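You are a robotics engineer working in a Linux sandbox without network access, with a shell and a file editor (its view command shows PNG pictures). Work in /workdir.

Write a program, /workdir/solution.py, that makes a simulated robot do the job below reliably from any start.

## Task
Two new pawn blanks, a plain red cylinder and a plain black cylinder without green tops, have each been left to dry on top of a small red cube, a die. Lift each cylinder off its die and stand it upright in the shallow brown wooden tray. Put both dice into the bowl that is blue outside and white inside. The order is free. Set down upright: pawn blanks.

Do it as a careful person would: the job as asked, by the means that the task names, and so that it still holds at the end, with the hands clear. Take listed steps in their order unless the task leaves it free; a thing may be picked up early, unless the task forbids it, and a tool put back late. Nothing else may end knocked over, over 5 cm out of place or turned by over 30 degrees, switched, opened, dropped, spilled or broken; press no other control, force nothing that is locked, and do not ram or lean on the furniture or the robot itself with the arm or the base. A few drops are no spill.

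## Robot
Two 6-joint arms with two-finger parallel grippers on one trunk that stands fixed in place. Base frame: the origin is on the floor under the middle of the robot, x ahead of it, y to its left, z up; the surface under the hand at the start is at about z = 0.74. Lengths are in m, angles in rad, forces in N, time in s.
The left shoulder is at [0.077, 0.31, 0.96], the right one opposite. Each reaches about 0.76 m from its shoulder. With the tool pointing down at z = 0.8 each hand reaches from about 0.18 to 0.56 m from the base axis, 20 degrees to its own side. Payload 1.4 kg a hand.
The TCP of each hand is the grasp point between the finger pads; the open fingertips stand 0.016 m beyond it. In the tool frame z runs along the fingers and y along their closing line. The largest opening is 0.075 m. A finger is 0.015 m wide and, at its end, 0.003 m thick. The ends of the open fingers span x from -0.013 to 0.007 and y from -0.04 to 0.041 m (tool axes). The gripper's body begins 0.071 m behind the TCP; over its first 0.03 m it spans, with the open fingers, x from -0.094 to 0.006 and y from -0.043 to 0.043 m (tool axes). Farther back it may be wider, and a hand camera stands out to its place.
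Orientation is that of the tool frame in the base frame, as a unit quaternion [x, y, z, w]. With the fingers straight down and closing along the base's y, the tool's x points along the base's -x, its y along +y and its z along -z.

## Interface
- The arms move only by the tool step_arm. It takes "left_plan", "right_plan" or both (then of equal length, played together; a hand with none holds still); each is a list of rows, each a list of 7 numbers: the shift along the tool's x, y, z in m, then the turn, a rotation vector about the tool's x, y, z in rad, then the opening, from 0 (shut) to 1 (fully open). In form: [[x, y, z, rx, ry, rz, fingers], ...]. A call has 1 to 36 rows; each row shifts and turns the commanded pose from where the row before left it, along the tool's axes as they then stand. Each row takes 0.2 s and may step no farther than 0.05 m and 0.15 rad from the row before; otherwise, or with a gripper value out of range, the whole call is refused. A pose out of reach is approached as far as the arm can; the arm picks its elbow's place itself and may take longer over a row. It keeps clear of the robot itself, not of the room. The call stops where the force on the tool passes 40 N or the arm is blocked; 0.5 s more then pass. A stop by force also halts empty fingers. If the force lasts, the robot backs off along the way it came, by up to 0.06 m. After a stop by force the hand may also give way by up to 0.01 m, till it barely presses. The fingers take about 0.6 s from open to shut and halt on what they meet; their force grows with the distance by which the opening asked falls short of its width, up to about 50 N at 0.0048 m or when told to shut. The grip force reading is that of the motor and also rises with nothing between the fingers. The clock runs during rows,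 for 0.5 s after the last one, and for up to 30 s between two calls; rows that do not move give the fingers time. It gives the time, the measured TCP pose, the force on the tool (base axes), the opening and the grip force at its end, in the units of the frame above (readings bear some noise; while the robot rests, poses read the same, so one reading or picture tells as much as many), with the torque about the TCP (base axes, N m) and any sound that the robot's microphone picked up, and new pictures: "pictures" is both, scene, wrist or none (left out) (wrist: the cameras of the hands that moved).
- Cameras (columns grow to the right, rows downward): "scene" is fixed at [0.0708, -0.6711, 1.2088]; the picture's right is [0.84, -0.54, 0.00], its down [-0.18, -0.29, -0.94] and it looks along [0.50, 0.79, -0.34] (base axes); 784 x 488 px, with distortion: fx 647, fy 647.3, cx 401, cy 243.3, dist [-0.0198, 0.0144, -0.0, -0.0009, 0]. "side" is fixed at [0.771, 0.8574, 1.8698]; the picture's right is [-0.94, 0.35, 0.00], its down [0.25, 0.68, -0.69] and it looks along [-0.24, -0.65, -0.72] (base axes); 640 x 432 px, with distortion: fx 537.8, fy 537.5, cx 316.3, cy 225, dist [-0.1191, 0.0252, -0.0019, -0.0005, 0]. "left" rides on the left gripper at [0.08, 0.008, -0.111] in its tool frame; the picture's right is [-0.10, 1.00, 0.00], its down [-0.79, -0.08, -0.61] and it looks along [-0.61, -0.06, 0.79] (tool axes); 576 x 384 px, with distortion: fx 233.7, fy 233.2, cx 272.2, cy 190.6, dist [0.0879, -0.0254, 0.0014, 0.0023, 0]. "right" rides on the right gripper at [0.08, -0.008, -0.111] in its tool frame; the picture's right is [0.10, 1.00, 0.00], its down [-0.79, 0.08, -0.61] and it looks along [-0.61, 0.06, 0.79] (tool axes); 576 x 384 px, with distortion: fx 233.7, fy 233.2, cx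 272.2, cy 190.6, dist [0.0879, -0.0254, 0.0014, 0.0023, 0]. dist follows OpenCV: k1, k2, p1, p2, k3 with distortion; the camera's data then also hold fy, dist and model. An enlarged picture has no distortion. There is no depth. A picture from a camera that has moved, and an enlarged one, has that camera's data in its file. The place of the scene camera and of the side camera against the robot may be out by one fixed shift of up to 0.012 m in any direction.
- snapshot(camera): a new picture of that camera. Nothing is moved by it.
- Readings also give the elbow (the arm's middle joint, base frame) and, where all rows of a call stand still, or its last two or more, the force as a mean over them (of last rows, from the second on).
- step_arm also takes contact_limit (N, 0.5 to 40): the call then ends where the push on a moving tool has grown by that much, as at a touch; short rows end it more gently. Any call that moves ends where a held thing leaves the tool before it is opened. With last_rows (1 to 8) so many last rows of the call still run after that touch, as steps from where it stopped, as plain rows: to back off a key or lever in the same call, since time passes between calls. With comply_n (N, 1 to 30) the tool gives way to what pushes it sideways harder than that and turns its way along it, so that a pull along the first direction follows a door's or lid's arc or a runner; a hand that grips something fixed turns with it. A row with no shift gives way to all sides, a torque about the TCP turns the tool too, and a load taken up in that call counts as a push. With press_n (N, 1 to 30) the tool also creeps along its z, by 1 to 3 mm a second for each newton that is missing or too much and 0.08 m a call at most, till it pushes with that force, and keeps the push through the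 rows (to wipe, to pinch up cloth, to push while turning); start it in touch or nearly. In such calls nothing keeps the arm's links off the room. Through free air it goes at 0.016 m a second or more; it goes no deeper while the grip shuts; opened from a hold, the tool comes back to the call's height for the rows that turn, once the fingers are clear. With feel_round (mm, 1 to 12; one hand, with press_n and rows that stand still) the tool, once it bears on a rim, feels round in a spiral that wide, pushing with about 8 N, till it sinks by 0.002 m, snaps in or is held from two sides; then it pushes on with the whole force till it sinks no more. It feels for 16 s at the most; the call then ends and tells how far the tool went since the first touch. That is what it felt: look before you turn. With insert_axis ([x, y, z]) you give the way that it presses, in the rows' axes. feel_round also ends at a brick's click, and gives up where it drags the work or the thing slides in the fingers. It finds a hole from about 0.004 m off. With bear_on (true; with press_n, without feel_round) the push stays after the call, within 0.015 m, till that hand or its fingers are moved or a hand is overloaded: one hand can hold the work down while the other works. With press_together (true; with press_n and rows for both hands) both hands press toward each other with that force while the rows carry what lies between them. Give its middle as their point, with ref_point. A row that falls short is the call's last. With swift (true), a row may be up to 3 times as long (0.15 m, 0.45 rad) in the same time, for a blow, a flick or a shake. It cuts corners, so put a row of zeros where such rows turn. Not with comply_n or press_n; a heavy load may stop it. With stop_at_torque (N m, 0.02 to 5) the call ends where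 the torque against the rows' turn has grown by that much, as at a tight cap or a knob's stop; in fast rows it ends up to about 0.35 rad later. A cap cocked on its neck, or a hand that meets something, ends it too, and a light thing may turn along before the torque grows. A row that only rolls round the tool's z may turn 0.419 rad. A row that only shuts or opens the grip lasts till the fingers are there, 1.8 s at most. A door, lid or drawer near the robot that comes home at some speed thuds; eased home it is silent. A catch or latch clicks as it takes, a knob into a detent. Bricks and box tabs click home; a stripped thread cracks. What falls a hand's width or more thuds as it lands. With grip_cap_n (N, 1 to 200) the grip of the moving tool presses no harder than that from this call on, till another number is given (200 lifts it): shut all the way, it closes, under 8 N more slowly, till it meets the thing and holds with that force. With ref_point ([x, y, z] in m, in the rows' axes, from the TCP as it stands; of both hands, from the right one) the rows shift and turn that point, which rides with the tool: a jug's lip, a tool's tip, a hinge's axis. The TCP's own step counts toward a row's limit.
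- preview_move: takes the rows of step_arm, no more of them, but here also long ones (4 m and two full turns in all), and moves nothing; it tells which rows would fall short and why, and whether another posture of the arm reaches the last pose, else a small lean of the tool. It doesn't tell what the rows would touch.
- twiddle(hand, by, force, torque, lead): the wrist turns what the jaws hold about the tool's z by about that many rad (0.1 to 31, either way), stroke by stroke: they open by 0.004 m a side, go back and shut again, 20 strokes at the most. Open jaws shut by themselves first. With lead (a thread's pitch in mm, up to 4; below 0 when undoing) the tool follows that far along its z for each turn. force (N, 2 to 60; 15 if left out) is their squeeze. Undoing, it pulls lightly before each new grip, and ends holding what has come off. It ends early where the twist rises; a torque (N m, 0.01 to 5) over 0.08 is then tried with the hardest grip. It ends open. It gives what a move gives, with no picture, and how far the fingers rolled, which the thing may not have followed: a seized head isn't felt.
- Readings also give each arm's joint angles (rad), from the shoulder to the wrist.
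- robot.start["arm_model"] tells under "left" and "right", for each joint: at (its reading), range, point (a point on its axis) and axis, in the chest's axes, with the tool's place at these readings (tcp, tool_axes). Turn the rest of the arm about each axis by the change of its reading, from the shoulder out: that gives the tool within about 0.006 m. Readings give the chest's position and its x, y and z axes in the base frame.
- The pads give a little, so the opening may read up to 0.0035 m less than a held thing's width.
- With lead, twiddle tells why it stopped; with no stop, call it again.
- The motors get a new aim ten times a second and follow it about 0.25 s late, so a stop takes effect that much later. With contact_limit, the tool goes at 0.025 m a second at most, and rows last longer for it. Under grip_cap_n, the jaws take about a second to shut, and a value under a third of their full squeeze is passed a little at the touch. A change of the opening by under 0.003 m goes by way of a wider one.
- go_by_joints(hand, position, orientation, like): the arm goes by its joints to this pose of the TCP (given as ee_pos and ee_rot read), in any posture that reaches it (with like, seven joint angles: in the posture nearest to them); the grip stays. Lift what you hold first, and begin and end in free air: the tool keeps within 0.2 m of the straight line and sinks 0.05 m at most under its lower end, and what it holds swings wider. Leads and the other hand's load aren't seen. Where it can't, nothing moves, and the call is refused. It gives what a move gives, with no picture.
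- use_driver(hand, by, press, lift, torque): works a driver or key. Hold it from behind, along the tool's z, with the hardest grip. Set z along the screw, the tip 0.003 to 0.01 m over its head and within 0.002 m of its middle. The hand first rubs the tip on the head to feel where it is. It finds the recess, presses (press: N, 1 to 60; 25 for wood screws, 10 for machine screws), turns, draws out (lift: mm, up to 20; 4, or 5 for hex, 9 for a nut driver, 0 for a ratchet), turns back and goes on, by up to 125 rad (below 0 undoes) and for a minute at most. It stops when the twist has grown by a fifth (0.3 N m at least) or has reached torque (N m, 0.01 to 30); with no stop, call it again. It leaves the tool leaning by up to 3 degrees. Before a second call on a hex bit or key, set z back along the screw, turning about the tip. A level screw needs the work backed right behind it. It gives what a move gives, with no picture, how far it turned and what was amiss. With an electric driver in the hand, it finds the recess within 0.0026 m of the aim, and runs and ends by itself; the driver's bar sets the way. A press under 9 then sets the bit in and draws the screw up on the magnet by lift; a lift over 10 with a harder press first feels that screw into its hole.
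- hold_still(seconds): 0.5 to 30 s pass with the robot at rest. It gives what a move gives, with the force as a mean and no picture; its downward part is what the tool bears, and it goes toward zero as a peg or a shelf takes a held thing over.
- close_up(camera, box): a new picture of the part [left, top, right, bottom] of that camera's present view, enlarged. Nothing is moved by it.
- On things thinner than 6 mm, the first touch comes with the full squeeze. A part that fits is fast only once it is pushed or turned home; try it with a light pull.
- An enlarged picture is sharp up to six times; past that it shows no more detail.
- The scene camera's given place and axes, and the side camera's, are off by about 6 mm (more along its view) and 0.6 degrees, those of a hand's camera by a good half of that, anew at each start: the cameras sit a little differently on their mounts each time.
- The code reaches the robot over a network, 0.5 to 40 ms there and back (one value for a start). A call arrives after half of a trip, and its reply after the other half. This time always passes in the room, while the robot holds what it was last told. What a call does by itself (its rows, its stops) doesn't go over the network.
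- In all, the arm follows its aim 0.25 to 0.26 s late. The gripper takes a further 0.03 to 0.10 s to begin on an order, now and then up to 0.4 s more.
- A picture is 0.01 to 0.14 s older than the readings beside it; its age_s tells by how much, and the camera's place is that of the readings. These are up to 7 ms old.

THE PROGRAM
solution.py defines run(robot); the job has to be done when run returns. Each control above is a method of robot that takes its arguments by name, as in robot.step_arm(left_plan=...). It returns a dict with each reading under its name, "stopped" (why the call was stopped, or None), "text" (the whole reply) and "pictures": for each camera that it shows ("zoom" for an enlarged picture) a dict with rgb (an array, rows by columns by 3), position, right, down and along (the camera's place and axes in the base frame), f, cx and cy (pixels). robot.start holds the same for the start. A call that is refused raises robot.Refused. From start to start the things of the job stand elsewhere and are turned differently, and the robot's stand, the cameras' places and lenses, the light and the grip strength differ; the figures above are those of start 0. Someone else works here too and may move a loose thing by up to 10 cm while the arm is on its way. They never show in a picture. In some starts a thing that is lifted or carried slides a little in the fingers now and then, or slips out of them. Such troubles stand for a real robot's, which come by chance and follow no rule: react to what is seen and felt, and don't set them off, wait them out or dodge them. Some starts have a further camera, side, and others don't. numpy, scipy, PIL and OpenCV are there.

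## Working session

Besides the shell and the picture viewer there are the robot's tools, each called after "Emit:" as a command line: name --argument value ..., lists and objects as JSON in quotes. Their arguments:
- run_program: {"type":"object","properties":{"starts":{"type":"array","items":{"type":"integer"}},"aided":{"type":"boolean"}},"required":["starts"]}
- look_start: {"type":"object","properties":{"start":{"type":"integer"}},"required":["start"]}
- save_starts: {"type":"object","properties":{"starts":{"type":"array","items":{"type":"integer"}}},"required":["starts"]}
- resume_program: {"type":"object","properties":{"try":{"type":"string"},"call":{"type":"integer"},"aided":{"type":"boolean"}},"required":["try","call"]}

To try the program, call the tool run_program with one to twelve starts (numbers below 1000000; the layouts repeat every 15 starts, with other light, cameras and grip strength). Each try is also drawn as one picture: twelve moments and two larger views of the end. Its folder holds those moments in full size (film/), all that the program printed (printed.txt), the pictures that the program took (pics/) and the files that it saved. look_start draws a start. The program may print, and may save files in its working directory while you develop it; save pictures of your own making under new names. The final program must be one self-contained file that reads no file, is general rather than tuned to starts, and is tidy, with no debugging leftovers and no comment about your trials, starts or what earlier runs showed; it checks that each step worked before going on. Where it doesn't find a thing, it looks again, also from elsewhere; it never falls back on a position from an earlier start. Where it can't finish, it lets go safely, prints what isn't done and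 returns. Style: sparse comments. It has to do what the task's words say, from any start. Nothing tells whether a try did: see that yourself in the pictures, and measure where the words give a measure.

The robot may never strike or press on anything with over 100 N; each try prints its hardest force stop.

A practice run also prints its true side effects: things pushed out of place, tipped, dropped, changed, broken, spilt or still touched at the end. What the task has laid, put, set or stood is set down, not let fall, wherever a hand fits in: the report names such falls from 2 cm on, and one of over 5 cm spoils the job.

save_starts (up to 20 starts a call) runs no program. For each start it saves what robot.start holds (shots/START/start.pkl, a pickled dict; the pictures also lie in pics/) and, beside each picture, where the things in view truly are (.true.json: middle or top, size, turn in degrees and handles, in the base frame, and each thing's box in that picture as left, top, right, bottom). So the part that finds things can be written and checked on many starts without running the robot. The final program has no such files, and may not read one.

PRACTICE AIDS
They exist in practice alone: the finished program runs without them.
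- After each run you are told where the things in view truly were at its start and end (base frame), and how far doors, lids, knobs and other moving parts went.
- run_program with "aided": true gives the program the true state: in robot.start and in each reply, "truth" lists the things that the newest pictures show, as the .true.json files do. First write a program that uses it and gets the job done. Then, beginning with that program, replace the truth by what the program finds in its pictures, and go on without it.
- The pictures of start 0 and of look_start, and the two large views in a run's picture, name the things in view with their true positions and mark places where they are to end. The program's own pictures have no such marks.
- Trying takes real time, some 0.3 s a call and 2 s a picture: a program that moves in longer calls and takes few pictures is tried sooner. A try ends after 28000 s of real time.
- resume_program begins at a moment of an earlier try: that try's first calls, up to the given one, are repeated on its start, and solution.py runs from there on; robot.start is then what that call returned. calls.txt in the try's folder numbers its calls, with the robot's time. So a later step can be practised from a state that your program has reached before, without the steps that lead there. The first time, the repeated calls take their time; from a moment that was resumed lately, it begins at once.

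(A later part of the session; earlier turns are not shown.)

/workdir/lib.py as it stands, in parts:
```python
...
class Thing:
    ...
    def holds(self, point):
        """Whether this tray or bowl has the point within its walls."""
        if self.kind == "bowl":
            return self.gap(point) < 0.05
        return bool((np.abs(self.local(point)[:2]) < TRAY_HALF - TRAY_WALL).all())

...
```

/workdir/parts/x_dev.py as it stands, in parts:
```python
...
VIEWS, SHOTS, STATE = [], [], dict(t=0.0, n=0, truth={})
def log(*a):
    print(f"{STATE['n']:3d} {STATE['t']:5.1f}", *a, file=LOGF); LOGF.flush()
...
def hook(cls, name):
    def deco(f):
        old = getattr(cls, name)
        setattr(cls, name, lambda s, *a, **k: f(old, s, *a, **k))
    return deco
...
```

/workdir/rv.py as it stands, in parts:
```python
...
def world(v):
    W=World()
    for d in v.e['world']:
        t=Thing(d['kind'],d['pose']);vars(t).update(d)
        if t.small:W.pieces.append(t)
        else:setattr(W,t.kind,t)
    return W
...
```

Emit:
run_program --starts '[65,85,87,89]' --aided true

```text
start 65: the program ran to its end; ended at 195 s after 182 calls; force stops 0; side effects: blank black tipped; pawn blank was let fall 4 cm into its place; picture: runs/022_start65/film.png
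truly, at the start (base frame, m): pawn blank middle [0.43, 0.05, 0.771], turned -90.0 degrees; piece tray top [0.573, 0.096, 0.745], turned 7.0 degrees; pawn blank middle [0.43, -0.1, 0.771], turned -90.0 degrees; dice middle [0.43, 0.05, 0.748], turned -90.0 degrees; bowl middle [0.58, -0.059, 0.774], turned -5.0 degrees; dice middle [0.43, -0.1, 0.748], turned -90.0 degrees; chess rook middle [0.655, 0.498, 0.795], turned -91.0 degrees; chess pawn middle [0.654, 0.529, 0.793], turned -98.0 degrees
truly, at the end (base frame, m): pawn blank middle [0.546, 0.094, 0.76], turned -79.0 degrees; piece tray top [0.573, 0.096, 0.745], turned 7.0 degrees; pawn blank middle [0.616, 0.1, 0.76], turned -112.0 degrees; dice middle [0.597, -0.071, 0.756], turned -133.0 degrees; bowl middle [0.58, -0.059, 0.774], turned -5.0 degrees; dice middle [0.576, -0.05, 0.756], turned -45.0 degrees; work light switch middle [0.542, -0.54, 0.769], turned to 10.0 degrees (shut -10.0, open 10.0); kitchen scale tare button middle [0.559, -0.41, 0.759], slid to -0.0 (shut 0.0, open 0.002); adapter plug middle [0.62, -0.54, 0.788], turned 90.0 degrees; chess rook middle [0.655, 0.498, 0.795], turned -91.0 degrees; chess pawn middle [0.654, 0.529, 0.793], turned -98.0 degrees; kitchen scale middle [0.645, -0.355, 0.749], turned -90.0 degrees; chess knight middle [0.682, 0.497, 0.798], turned -60.0 degrees; chess pawn middle [0.678, 0.528, 0.793], turned -140.0 degrees
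truly, parts that move: work light switch turns from -10 (shut) to 10 (open) degrees: 10 at the start, 10 to 10 on the way, 10 at the end; kitchen scale tare button slides from 0 (shut) to 2 (open) mm: -0 at the start, -0 to -0 on the way, -0 at the end; clock start key slides from 0 (shut) to 2 (open) mm: -0 at the start, -0 to -0 on the way, -0 at the end; clock minutes key slides from 0 (shut) to 2 (open) mm: -0 at the start, -0 to -0 on the way, -0 at the end; clock clear key slides from 0 (shut) to 2 (open) mm: -0 at the start, -0 to -0 on the way, -0 at the end; clock rocker turns from -6 (shut) to 6 (open) degrees: 6 at the start, 6 to 6 on the way, 6 at the end; clock battery lid turns from 0 (shut) to 110 (open) degrees: -0 at the start, -0 to -0 on the way, -0 at the end
Trying again: injected drop.
Trying again: injected drop.
Both pawn blanks stand in the tray and both dice lie in the bowl.

start 85: the program ran to its end; ended at 217 s after 215 calls; force stops 0; side effects: blank black tipped; picture: runs/022_start85/film.png
truly, at the start (base frame, m): pawn blank middle [0.43, 0.15, 0.771], turned -90.0 degrees; piece tray top [0.541, 0.193, 0.745], turned -62.0 degrees; pawn blank middle [0.43, 0.0, 0.771], turned -90.0 degrees; dice middle [0.43, 0.15, 0.748], turned -90.0 degrees; bowl middle [0.537, -0.003, 0.774], turned 6.0 degrees; dice middle [0.43, 0.0, 0.748], turned -90.0 degrees; piece tray middle [0.541, 0.193, 0.751], turned -62.0 degrees
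truly, at the end (base frame, m): pawn blank middle [0.517, 0.174, 0.76], turned -112.0 degrees; piece tray top [0.541, 0.193, 0.745], turned -62.0 degrees; pawn blank middle [0.557, 0.166, 0.76], turned 125.0 degrees; dice middle [0.564, 0.014, 0.756], turned -118.0 degrees; bowl middle [0.563, 0.016, 0.774], turned 9.0 degrees; dice middle [0.542, 0.028, 0.756], turned -24.0 degrees; work light switch middle [0.542, -0.44, 0.769], turned to 10.0 degrees (shut -10.0, open 10.0); adapter plug middle [0.62, -0.44, 0.788], turned 90.0 degrees; kitchen scale tare button middle [0.559, -0.31, 0.759], slid to -0.0 (shut 0.0, open 0.002); chess rook middle [0.655, 0.598, 0.795], turned -91.0 degrees; piece tray middle [0.541, 0.193, 0.751], turned -62.0 degrees; chess pawn middle [0.654, 0.629, 0.793], turned -98.0 degrees
truly, parts that move: work light switch turns from -10 (shut) to 10 (open) degrees: 10 at the start, 10 to 10 on the way, 10 at the end; kitchen scale tare button slides from 0 (shut) to 2 (open) mm: -0 at the start, -0 to -0 on the way, -0 at the end; clock start key slides from 0 (shut) to 2 (open) mm: -0 at the start, -0 to -0 on the way, -0 at the end; clock minutes key slides from 0 (shut) to 2 (open) mm: -0 at the start, -0 to -0 on the way, -0 at the end; clock clear key slides from 0 (shut) to 2 (open) mm: -0 at the start, -0 to -0 on the way, -0 at the end; clock rocker turns from -6 (shut) to 6 (open) degrees: 6 at the start, 6 to 6 on the way, 6 at the end; clock battery lid turns from 0 (shut) to 110 (open) degrees: -0 at the start, -0 to -0 on the way, -0 at the end; top desk pedestal drawer slides from 0 (shut) to 455 (open) mm: 0 at the start, 0 to 0 on the way, 0 at the end
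Trying again: injected drop.
Trying again: injected drop.
Both pawn blanks stand in the tray and both dice lie in the bowl.

start 87: the program ran to its end; ended at 313 s after 303 calls; force stops 0; side effects: blank red tipped; picture: runs/022_start87/film.png
truly, at the start (base frame, m): pawn blank middle [0.48, 0.1, 0.771], turned -90.0 degrees; piece tray top [0.674, 0.148, 0.745], turned 43.0 degrees; pawn blank middle [0.48, -0.05, 0.771], turned -90.0 degrees; dice middle [0.48, 0.1, 0.748], turned -90.0 degrees; bowl middle [0.658, -0.094, 0.774], turned 27.0 degrees; dice middle [0.48, -0.05, 0.748], turned -90.0 degrees; kitchen scale tare button middle [0.609, -0.36, 0.759], slid to -0.0 (shut 0.0, open 0.002)
truly, at the end (base frame, m): pawn blank middle [0.665, 0.137, 0.76], turned 163.0 degrees; piece tray top [0.674, 0.148, 0.745], turned 43.0 degrees; pawn blank middle [0.691, 0.177, 0.76], turned 140.0 degrees; dice middle [0.67, -0.089, 0.756], turned -71.0 degrees; bowl middle [0.658, -0.094, 0.774], turned 27.0 degrees; dice middle [0.637, -0.094, 0.756], turned -69.0 degrees; work light switch middle [0.592, -0.49, 0.769], turned to 10.0 degrees (shut -10.0, open 10.0); kitchen scale tare button middle [0.609, -0.36, 0.759], slid to -0.0 (shut 0.0, open 0.002); adapter plug middle [0.67, -0.49, 0.788], turned 90.0 degrees
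truly, parts that move: kitchen scale tare button slides from 0 (shut) to 2 (open) mm: -0 at the start, -0 to -0 on the way, -0 at the end; work light switch turns from -10 (shut) to 10 (open) degrees: 10 at the start, 10 to 10 on the way, 10 at the end; clock start key slides from 0 (shut) to 2 (open) mm: -0 at the start, -0 to -0 on the way, -0 at the end; clock minutes key slides from 0 (shut) to 2 (open) mm: -0 at the start, -0 to -0 on the way, -0 at the end; clock clear key slides from 0 (shut) to 2 (open) mm: -0 at the start, -0 to -0 on the way, -0 at the end; clock rocker turns from -6 (shut) to 6 (open) degrees: 6 at the start, 6 to 6 on the way, 6 at the end; clock battery lid turns from 0 (shut) to 110 (open) degrees: -0 at the start, -0 to -0 on the way, -0 at the end; top desk pedestal drawer slides from 0 (shut) to 455 (open) mm: 0 at the start, 0 to 0 on the way, 0 at the end
Trying again: injected drop.
Trying again: the red pawn blank is not where it was.
Trying again: the red pawn blank is not where it was.
Trying again: injected drop.
Both pawn blanks stand in the tray and both dice lie in the bowl.

start 89: the program ran to its end; ended at 322 s after 302 calls; force stops 0; side effects: blank black tipped; picture: runs/022_start89/film.png
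truly, at the start (base frame, m): pawn blank middle [0.43, 0.05, 0.771], turned -90.0 degrees; piece tray top [0.535, 0.054, 0.745], turned 106.0 degrees; pawn blank middle [0.43, -0.1, 0.771], turned -90.0 degrees; dice middle [0.43, 0.05, 0.748], turned -90.0 degrees; bowl middle [0.562, -0.158, 0.774], turned 64.0 degrees; dice middle [0.43, -0.1, 0.748], turned -90.0 degrees; piece tray middle [0.535, 0.054, 0.751], turned 106.0 degrees; chess rook middle [0.655, 0.498, 0.795], turned -91.0 degrees; chess pawn middle [0.654, 0.529, 0.793], turned -98.0 degrees
truly, at the end (base frame, m): pawn blank middle [0.531, 0.089, 0.76], turned -37.0 degrees; piece tray top [0.535, 0.054, 0.745], turned 106.0 degrees; pawn blank middle [0.55, 0.028, 0.76], turned 19.0 degrees; dice middle [0.544, -0.165, 0.756], turned -74.0 degrees; bowl middle [0.562, -0.158, 0.774], turned 64.0 degrees; dice middle [0.57, -0.156, 0.756], turned -74.0 degrees; work light switch middle [0.542, -0.54, 0.769], turned to 10.0 degrees (shut -10.0, open 10.0); kitchen scale tare button middle [0.559, -0.41, 0.759], slid to -0.0 (shut 0.0, open 0.002); adapter plug middle [0.62, -0.54, 0.788], turned 90.0 degrees; chess rook middle [0.655, 0.498, 0.795], turned -91.0 degrees; chess knight middle [0.682, 0.497, 0.798], turned -60.0 degrees; kitchen scale middle [0.645, -0.355, 0.749], turned -90.0 degrees
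truly, parts that move: kitchen scale tare button slides from 0 (shut) to 2 (open) mm: -0 at the start, -0 to -0 on the way, -0 at the end; work light switch turns from -10 (shut) to 10 (open) degrees: 10 at the start, 10 to 10 on the way, 10 at the end; clock start key slides from 0 (shut) to 2 (open) mm: -0 at the start, -0 to -0 on the way, -0 at the end; clock minutes key slides from 0 (shut) to 2 (open) mm: -0 at the start, -0 to -0 on the way, -0 at the end; clock clear key slides from 0 (shut) to 2 (open) mm: -0 at the start, -0 to -0 on the way, -0 at the end; clock rocker turns from -6 (shut) to 6 (open) degrees: 6 at the start, 6 to 6 on the way, 6 at the end; clock battery lid turns from 0 (shut) to 110 (open) degrees: -0 at the start, -0 to -0 on the way, -0 at the end
Trying again: injected drop.
Trying again: the red pawn blank is not where it was.
Trying again: injected drop.
Trying again: the black pawn blank is not where it was.
Both pawn blanks stand in the tray and both dice lie in the bowl.
```

```bash
cd /workdir && grep -o "^ *[0-9]* *[0-9.]* \|bowl([^)]*)q[0-9.]*\|GRASP.*\|DELIVER.*\|SETBACK.*\|FAULT.*" runs/022_start85/dev.txt | awk '/^ *[0-9]+ +[0-9.]+ $/{p=$0;next}{print p $0}' | cut -c1-120 | head -70
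```

```text
  9   5.5 bowl(533,-3,0)q0.99
  9   5.5 GRASP stacked-r(430,148,90)q0.88 1.9 ('left', -22, 30, 0.046) 0.0s
 12   8.6 GRASP stacked-r(431,149,-5)q0.89 1.9 ('left', -22, 30, 0.046) 0.0s
 23  16.6 DELIVER 0.3 tray standing (array([555.8, 163.8, 745.0]), -30, 30) 0.0s
 24  18.0 FAULT ('red pawn blank', 1, 0.8) [504.5 174.2 809.4]
 26  20.7 SETBACK injected drop
 32  25.1 bowl(532,-4,0)q0.94
 32  25.1 GRASP stacked-b(428,1,3)q0.85 3.6 ('left', -9, 36, 0.046) 1.7s
 34  29.5 bowl(534,-4,0)q0.98
 35  29.5 GRASP stacked-b(429,-1,-3)q0.71 3.6 ('left', -9, 36, 0.046) 0.2s
 46  38.0 DELIVER 0.9 tray standing (array([555.2, 162.4, 745.0]), -16, 36) 0.0s
 46  38.0 FAULT ('black pawn blank', 1, 0.0) [422.1   0.9 805.1]
 48  40.3 SETBACK injected drop
 54  45.4 bowl(534,-4,-0)q0.96
 54  45.4 GRASP lying-b(474,-50,133)q0.92 44.0 ('right', 37, 45, 0.046) 0.3s
 58  54.1 bowl(534,-1,0)q0.92
 59  54.1 GRASP lying-b(475,-47,134)q0.97 43.5 ('right', 38, 45, 0.046) 0.3s
 70  62.5 DELIVER 24.1 table lying (array([ 380.0, -120.0,  740.0]), -51, 45) 0.0s
 73  66.0 DELIVER 24.1 table lying (array([ 380.0, -120.0,  740.0]), -51, 45) 0.0s
 86  82.3 GRASP lying-b(380,-122,43)q0.75 17.5 ('right', 43, 48, 0.046) 9.2s
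 89  93.0 GRASP lying-b(381,-125,43)q0.95 17.5 ('right', 43, 48, 0.046) 5.0s
102 107.7 DELIVER 14.1 table standing (array([ 320.0, -160.0,  740.0]), 28, -36) 0.3s
105 111.2 DELIVER 12.2 table standing (array([ 320.0, -120.0,  740.0]), 35, -34) 0.1s
118 124.1 GRASP standing-b(319,-119,0)q0.46 3.0 ('left', -58, 27, 0.046) 1.5s
122 133.8 GRASP standing-b(325,-122,-0)q0.55 2.6 ('left', -58, 27, 0.046) 0.1s
134 141.8 DELIVER 0.5 tray standing (array([555.9, 162.2, 745.0]), -16, 27) 0.0s
137 145.0 bowl(539,14,0)q0.81
137 145.0 DELIVER 0.5 tray standing (array([550.7, 157.7, 745.0]), -16, 27) 0.0s
149 156.9 bowl(545,12,-0)q0.96
151 156.9 GRASP die(429,152,-2)q0.92 3.0 ('left', -2, 30, 0.046) 0.2s
153 159.8 bowl(547,10,0)q0.94
154 159.8 GRASP die(425,150,-3)q0.88 3.0 ('left', -3, 30, 0.046) 0.2s
165 169.1 DELIVER 1.3 bowl die (array([551.6,   7.2, 748.0]), -31, 27) 0.2s
167 171.5 bowl(555,11,0)q0.96
167 171.5 DELIVER 1.3 bowl die (array([559.2,   8.9, 748.0]), -30, 27) 0.2s
179 183.2 bowl(556,12,0)q0.94
179 183.2 GRASP die(416,2,-4)q0.82 6.9 ('left', -94, 30, 0.046) 0.5s
182 186.6 bowl(558,10,0)q0.93
183 186.6 GRASP die(423,1,-3)q0.88 7.4 ('left', -87, 30, 0.046) 0.2s
194 195.8 DELIVER 5.8 bowl die (array([541.2,  20.3, 753.0]), -30, 21) 0.2s
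197 198.5 bowl(559,14,0)q0.94
197 198.5 DELIVER 4.5 bowl die (array([542.1,  23.8, 748.0]), -30, 18) 0.1s
209 210.9 bowl(559,13,-0)q0.93
212 213.0 bowl(557,16,0)q0.94
```

```bash
cd /workdir && python3 rv.py runs/022_start85 58 61 64 69 72 137; awk '$1>=58 && $1<=74' runs/022_start85/dev.txt | cut -c1-170
```

```text
 58  54.1  examine 58 die(522,199,62)q0.47 ->
 58  54.1 scan 57 right bowl(534,-1,0)q0.92 lying-b(475,-47,134)q0.94 die(429,152,-2)q0.92 die(427,2,0)q0.82 d[ 0.2 -4.1 -3.9] w[-0.2  1.4 -0.9]
 59  54.1  examine 59 lying-b(475,-47,134)q0.94 -> lying-b(475,-47,134)q0.97
 59  54.1 GRASP lying-b(475,-47,134)q0.97 43.5 ('right', 38, 45, 0.046) 0.3s
 60  57.1     move r 5 to [468.1 -51.9 799.1] [38.1 45.0] off [11.0  4.8 18.0] F [-6.9 -3.3  7.4]
 62  57.1  refine 62 True lying-b(475,-47,134)q0.97 q0.68/7 change [ 1.9 -3.0  1.1] d[-0.1 -1.8 -5.2] w[ 0.1  1.3 -0.8]
 63  58.7     move r 2 to [468.2 -52.1 765.1] [38.1 45.0] off [ 1.8  0.1 -2.6] F [1.3 0.0 0.0]
 65  58.7  refine 65 True lying-b(475,-47,133)q0.97 q0.14/5 change [ 2.0 -0.6  0.7] d[-0.2 -1.3 -6.1] w[-0.1  1.3 -0.8]
 66  59.7     move r 1 to [468.4 -52.3 760.1] [38.1 45.0] off [-0.8 -0.2 -0.3] F [0.9 0.8 0.3]
 67  61.0     fingers 0 w 28.6 moved [-0.7 -0.4 -0.6]
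 68  62.5     move r 2 to [466.9 -52.9 789.2] [38.1 45.0] off [-0.4 -0.3 -0.9] F [-0.1  0.9 -3.2]
 70  62.5   TRUE-EST [ 4.2 -1.3 -0.1] d[-0.2 -1.2 -5.6] w[-0.1  1.3 -0.8]
 70  62.5  in hand 70 fill 0.87 met 0.81/1 w 28.6 middle [ 1.1 -0.0 14.1] change [0.0 0.0 0.0] upright 45.0 change 0.0
 70  62.5 DELIVER 24.1 table lying (array([ 380.0, -120.0,  740.0]), -51, 45) 0.0s
 71  66.0     move r 13 to [ 374.1 -112.8  846.0] [-50.7  45.0] off [-0.9 -0.5 -1.0] F [-2.7 -5.3  0.6]
 73  66.0   TRUE-EST [ 5.2 -8.1  0.3] d[-0.0 -0.3 -1.2] w[-0.1  1.0 -0.6]
 73  66.0  in hand 73 fill 0.86 met 0.72/1 w 28.6 middle [ 1.1 -0.0 14.1] change [0.0 0.0 0.0] upright 45.0 change 0.0
 73  66.0 scan 72 right d[-0.0 -0.3 -1.2] w[-0.1  1.0 -0.6]
 73  66.0 DELIVER 24.1 table lying (array([ 380.0, -120.0,  740.0]), -51, 45) 0.0s
 74  67.7     move r 3 to [ 374.1 -112.8  790.0] [-50.7  45.0] off [-0.1 -0.8 -0.4] F [-2.7 -1.3  2.2]
```

View /workdir/v/a.png

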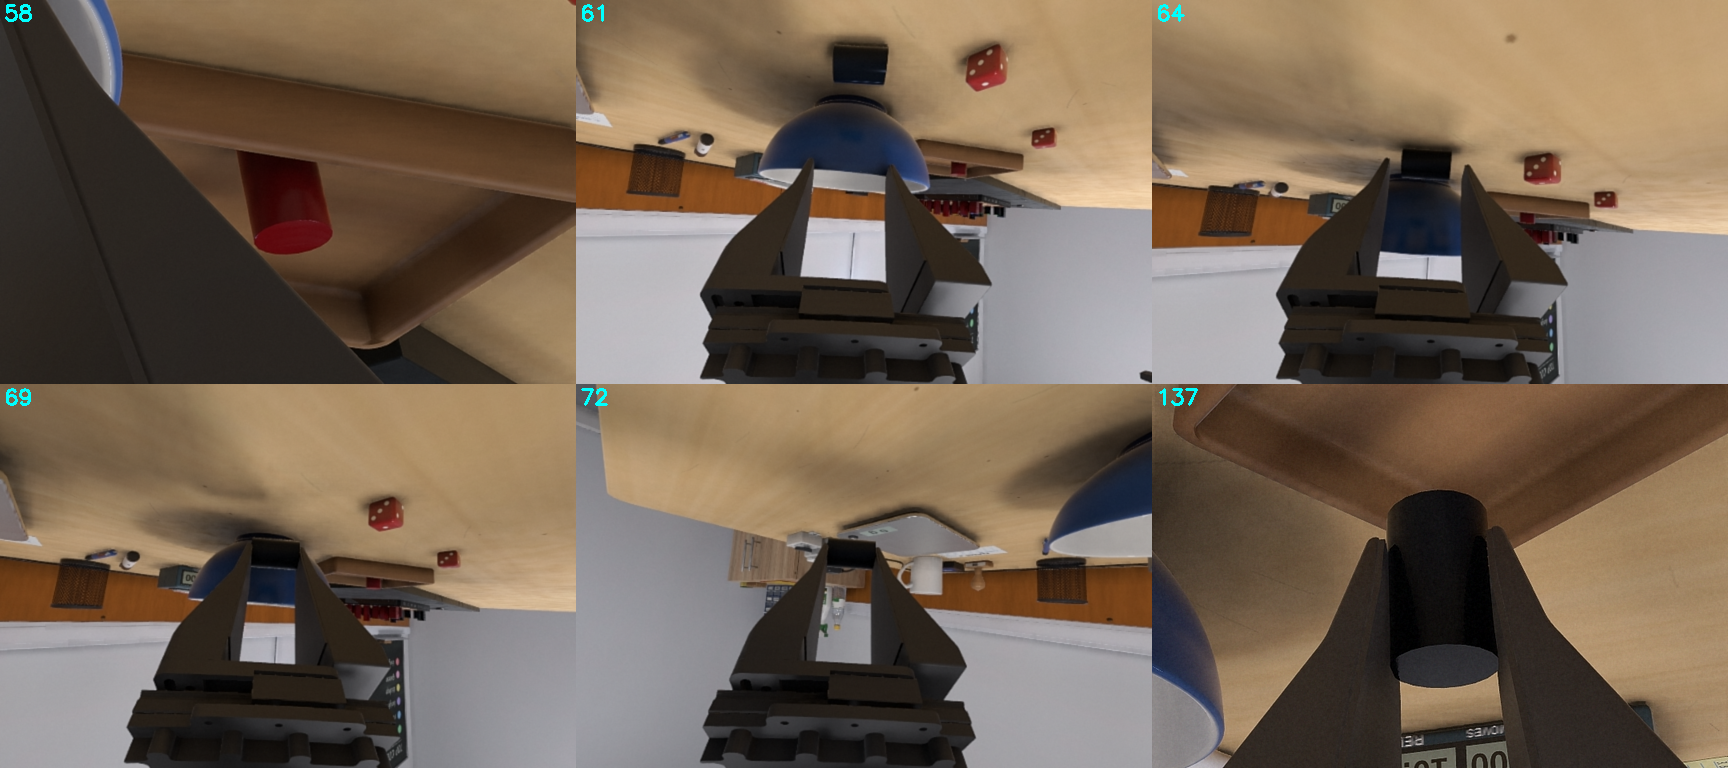

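```bash
cd /workdir && cat > parts/x_fault2.py <<'E'


# ---- fault injection: wrong belief about a container, forced detour over the table ----
@hook(Job, "deliver")
def _(old, J):
    key = str(J.grip.piece); n = STATE[key] = STATE.get(key, 0) + 1
    if (key, n) in SHIFTS:
        kind, shift = SHIFTS[key, n]; c = getattr(J.world, kind)
        for t in [p for p in J.world.pieces if c.holds(p.foot)] + [c]: t.pose = t.pose + shift
        log("FAULT belief", kind, shift)
    STATE["aside"] = (key, n) in ASIDE
    try: old(J)
    finally: STATE["aside"] = False
_pd2 = plan_delivery
def plan_delivery(world, grip, **k):
    return _pd2(world, grip, aside=True) if STATE.get("aside") else _pd2(world, grip, **k)
SHIFTS = {("red pawn blank", 1): ("tray", [-0.04, 0.07, 0.3]), ("black pawn blank", 1): ("tray", [-0.03, -0.03, 0.0]), ("die", 2): ("bowl", [-0.03, -0.08, 0]), ("die", 3): ("bowl", [-0.025, 0.02, 0])}
ASIDE = {("die", 1)}
E
cat lib.py parts/x_dev.py parts/x_fault2.py > solution.py; cat tmove.py | head -40
```

```text
from tplan import *
import sys
rng=np.random.default_rng(int(sys.argv[1]));res=[]
for s in range(15):
    for k in range(2):
        for _ in range(6):
            W=world(s);W.bare[:]=True;ps=list(W.pieces);W.pieces=[Thing('die',p.pose) for p in ps]
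            W.pieces+=[Thing('standing',[*W.tray.placed(np.array([u,0,0]))[:2],0],c,TABLE+TRAY_FLOOR) for u,c in((.03,'red'),(-.03,'black'))]
            d=W.pieces[k];a=rng.uniform(0,7);d.pose=d.pose+[*(level(a)[:2]*rng.uniform(.05,.1)),0]
            gb,gt=W.bowl.gap(d.foot),W.tray.distance(d.foot[None]+.008*UP)[0]
            if gb<.086 or gt<.013 or W.tray.holds(d.foot):continue
            c,p=plan_grasp(W,arms,d);res.append(c)
            if c>13: print(s,(d.pose[:2]*1e3).round(),'bowl',round(gb*1e3),'tray',round(gt*1e3),round(c,1),p and (p[0].side,round(p[1]/DEG),round(p[2]/DEG),p[3]))
print(len(res),np.percentile(res,[10,50,90]))
```

Emit:
run_program --starts '[84,88,90]' --aided true

```text
start 84: the program ran to its end; ended at 177 s after 178 calls; force stops 0; side effects: none; picture: runs/023_start84/film.png
truly, at the start (base frame, m): pawn blank middle [0.48, 0.15, 0.771], turned -90.0 degrees; piece tray top [0.634, 0.13, 0.745], turned -179.0 degrees; pawn blank middle [0.48, 0.0, 0.771], turned -90.0 degrees; dice middle [0.48, 0.15, 0.748], turned -90.0 degrees; bowl middle [0.682, -0.045, 0.774], turned -157.0 degrees; dice middle [0.48, 0.0, 0.748], turned -90.0 degrees
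truly, at the end (base frame, m): pawn blank middle [0.608, 0.129, 0.76], turned -88.0 degrees; piece tray top [0.634, 0.13, 0.745], turned -179.0 degrees; pawn blank middle [0.668, 0.128, 0.76], turned -56.0 degrees; dice middle [0.702, -0.036, 0.756], turned -45.0 degrees; bowl middle [0.682, -0.045, 0.774], turned -157.0 degrees; dice middle [0.664, -0.056, 0.756], turned -83.0 degrees; work light switch middle [0.592, -0.44, 0.769], turned to 10.0 degrees (shut -10.0, open 10.0); kitchen scale tare button middle [0.609, -0.31, 0.759], slid to -0.0 (shut 0.0, open 0.002); adapter plug middle [0.67, -0.44, 0.788], turned 90.0 degrees
truly, parts that move: work light switch turns from -10 (shut) to 10 (open) degrees: 10 at the start, 10 to 10 on the way, 10 at the end; kitchen scale tare button slides from 0 (shut) to 2 (open) mm: -0 at the start, -0 to -0 on the way, -0 at the end; clock start key slides from 0 (shut) to 2 (open) mm: -0 at the start, -0 to -0 on the way, -0 at the end; clock minutes key slides from 0 (shut) to 2 (open) mm: -0 at the start, -0 to -0 on the way, -0 at the end; clock clear key slides from 0 (shut) to 2 (open) mm: -0 at the start, -0 to -0 on the way, -0 at the end; clock rocker turns from -6 (shut) to 6 (open) degrees: 6 at the start, 6 to 6 on the way, 6 at the end; clock battery lid turns from 0 (shut) to 110 (open) degrees: -0 at the start, -0 to -0 on the way, -0 at the end; top desk pedestal drawer slides from 0 (shut) to 455 (open) mm: 0 at the start, 0 to 0 on the way, 0 at the end
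Trying again: the die is not where it was.
Both pawn blanks stand in the tray and both dice lie in the bowl.

start 88: the program ran to its end; ended at 166 s after 174 calls; force stops 0; side effects: none; picture: runs/023_start88/film.png
truly, at the start (base frame, m): pawn blank middle [0.43, 0.1, 0.771], turned -90.0 degrees; piece tray top [0.652, 0.131, 0.745], turned 19.0 degrees; pawn blank middle [0.43, -0.05, 0.771], turned -90.0 degrees; dice middle [0.43, 0.1, 0.748], turned -90.0 degrees; bowl middle [0.612, -0.059, 0.774], turned -8.0 degrees; dice middle [0.43, -0.05, 0.748], turned -90.0 degrees
truly, at the end (base frame, m): pawn blank middle [0.628, 0.119, 0.76], turned -64.0 degrees; piece tray top [0.652, 0.131, 0.745], turned 19.0 degrees; pawn blank middle [0.683, 0.141, 0.76], turned -46.0 degrees; dice middle [0.62, -0.058, 0.756], turned -155.0 degrees; bowl middle [0.612, -0.059, 0.774], turned -8.0 degrees; dice middle [0.589, -0.071, 0.756], turned -62.0 degrees; work light switch middle [0.542, -0.49, 0.769], turned to 10.0 degrees (shut -10.0, open 10.0); kitchen scale tare button middle [0.559, -0.36, 0.759], slid to -0.0 (shut 0.0, open 0.002); adapter plug middle [0.62, -0.49, 0.788], turned 90.0 degrees; chess rook middle [0.655, 0.548, 0.795], turned -91.0 degrees; chess pawn middle [0.654, 0.579, 0.793], turned -98.0 degrees; chess knight middle [0.682, 0.547, 0.798], turned -60.0 degrees; kitchen scale middle [0.645, -0.305, 0.749], turned -90.0 degrees; chess pawn middle [0.678, 0.578, 0.793], turned -140.0 degrees
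truly, parts that move: work light switch turns from -10 (shut) to 10 (open) degrees: 10 at the start, 10 to 10 on the way, 10 at the end; kitchen scale tare button slides from 0 (shut) to 2 (open) mm: -0 at the start, -0 to -0 on the way, -0 at the end; clock start key slides from 0 (shut) to 2 (open) mm: -0 at the start, -0 to -0 on the way, -0 at the end; clock minutes key slides from 0 (shut) to 2 (open) mm: -0 at the start, -0 to -0 on the way, -0 at the end; clock clear key slides from 0 (shut) to 2 (open) mm: -0 at the start, -0 to -0 on the way, -0 at the end; clock rocker turns from -6 (shut) to 6 (open) degrees: 6 at the start, 6 to 6 on the way, 6 at the end; clock battery lid turns from 0 (shut) to 110 (open) degrees: -0 at the start, -0 to -0 on the way, -0 at the end; top desk pedestal drawer slides from 0 (shut) to 455 (open) mm: 0 at the start, 0 to 0 on the way, 0 at the end
Both pawn blanks stand in the tray and both dice lie in the bowl.

start 90: the program ran to its end; ended at 154 s after 173 calls; force stops 0; side effects: none; picture: runs/023_start90/film.png
truly, at the start (base frame, m): pawn blank middle [0.43, 0.05, 0.771], turned -90.0 degrees; piece tray top [0.586, 0.088, 0.745], turned 41.0 degrees; pawn blank middle [0.43, -0.1, 0.771], turned -90.0 degrees; dice middle [0.43, 0.05, 0.748], turned -90.0 degrees; bowl middle [0.623, -0.167, 0.774], turned 15.0 degrees; dice middle [0.43, -0.1, 0.748], turned -90.0 degrees; piece tray middle [0.586, 0.088, 0.751], turned 41.0 degrees; chess rook middle [0.655, 0.498, 0.795], turned -91.0 degrees; chess pawn middle [0.654, 0.529, 0.793], turned -98.0 degrees
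truly, at the end (base frame, m): pawn blank middle [0.614, 0.107, 0.76], turned -60.0 degrees; piece tray top [0.586, 0.088, 0.745], turned 41.0 degrees; pawn blank middle [0.566, 0.071, 0.76], turned -81.0 degrees; dice middle [0.599, -0.173, 0.756], turned -73.0 degrees; bowl middle [0.623, -0.167, 0.774], turned 15.0 degrees; dice middle [0.628, -0.167, 0.756], turned -76.0 degrees; work light switch middle [0.542, -0.54, 0.769], turned to 10.0 degrees (shut -10.0, open 10.0); kitchen scale tare button middle [0.559, -0.41, 0.759], slid to -0.0 (shut 0.0, open 0.002); adapter plug middle [0.62, -0.54, 0.788], turned 90.0 degrees; chess rook middle [0.655, 0.498, 0.795], turned -91.0 degrees; chess pawn middle [0.654, 0.529, 0.793], turned -98.0 degrees; chess knight middle [0.682, 0.497, 0.798], turned -60.0 degrees; kitchen scale middle [0.645, -0.355, 0.749], turned -90.0 degrees; chess pawn middle [0.678, 0.528, 0.793], turned -140.0 degrees
truly, parts that move: work light switch turns from -10 (shut) to 10 (open) degrees: 10 at the start, 10 to 10 on the way, 10 at the end; kitchen scale tare button slides from 0 (shut) to 2 (open) mm: -0 at the start, -0 to -0 on the way, -0 at the end; clock start key slides from 0 (shut) to 2 (open) mm: -0 at the start, -0 to -0 on the way, -0 at the end; clock minutes key slides from 0 (shut) to 2 (open) mm: -0 at the start, -0 to -0 on the way, -0 at the end; clock clear key slides from 0 (shut) to 2 (open) mm: -0 at the start, -0 to -0 on the way, -0 at the end; clock rocker turns from -6 (shut) to 6 (open) degrees: 6 at the start, 6 to 6 on the way, 6 at the end; clock battery lid turns from 0 (shut) to 110 (open) degrees: -0 at the start, -0 to -0 on the way, -0 at the end
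Both pawn blanks stand in the tray and both dice lie in the bowl.
```

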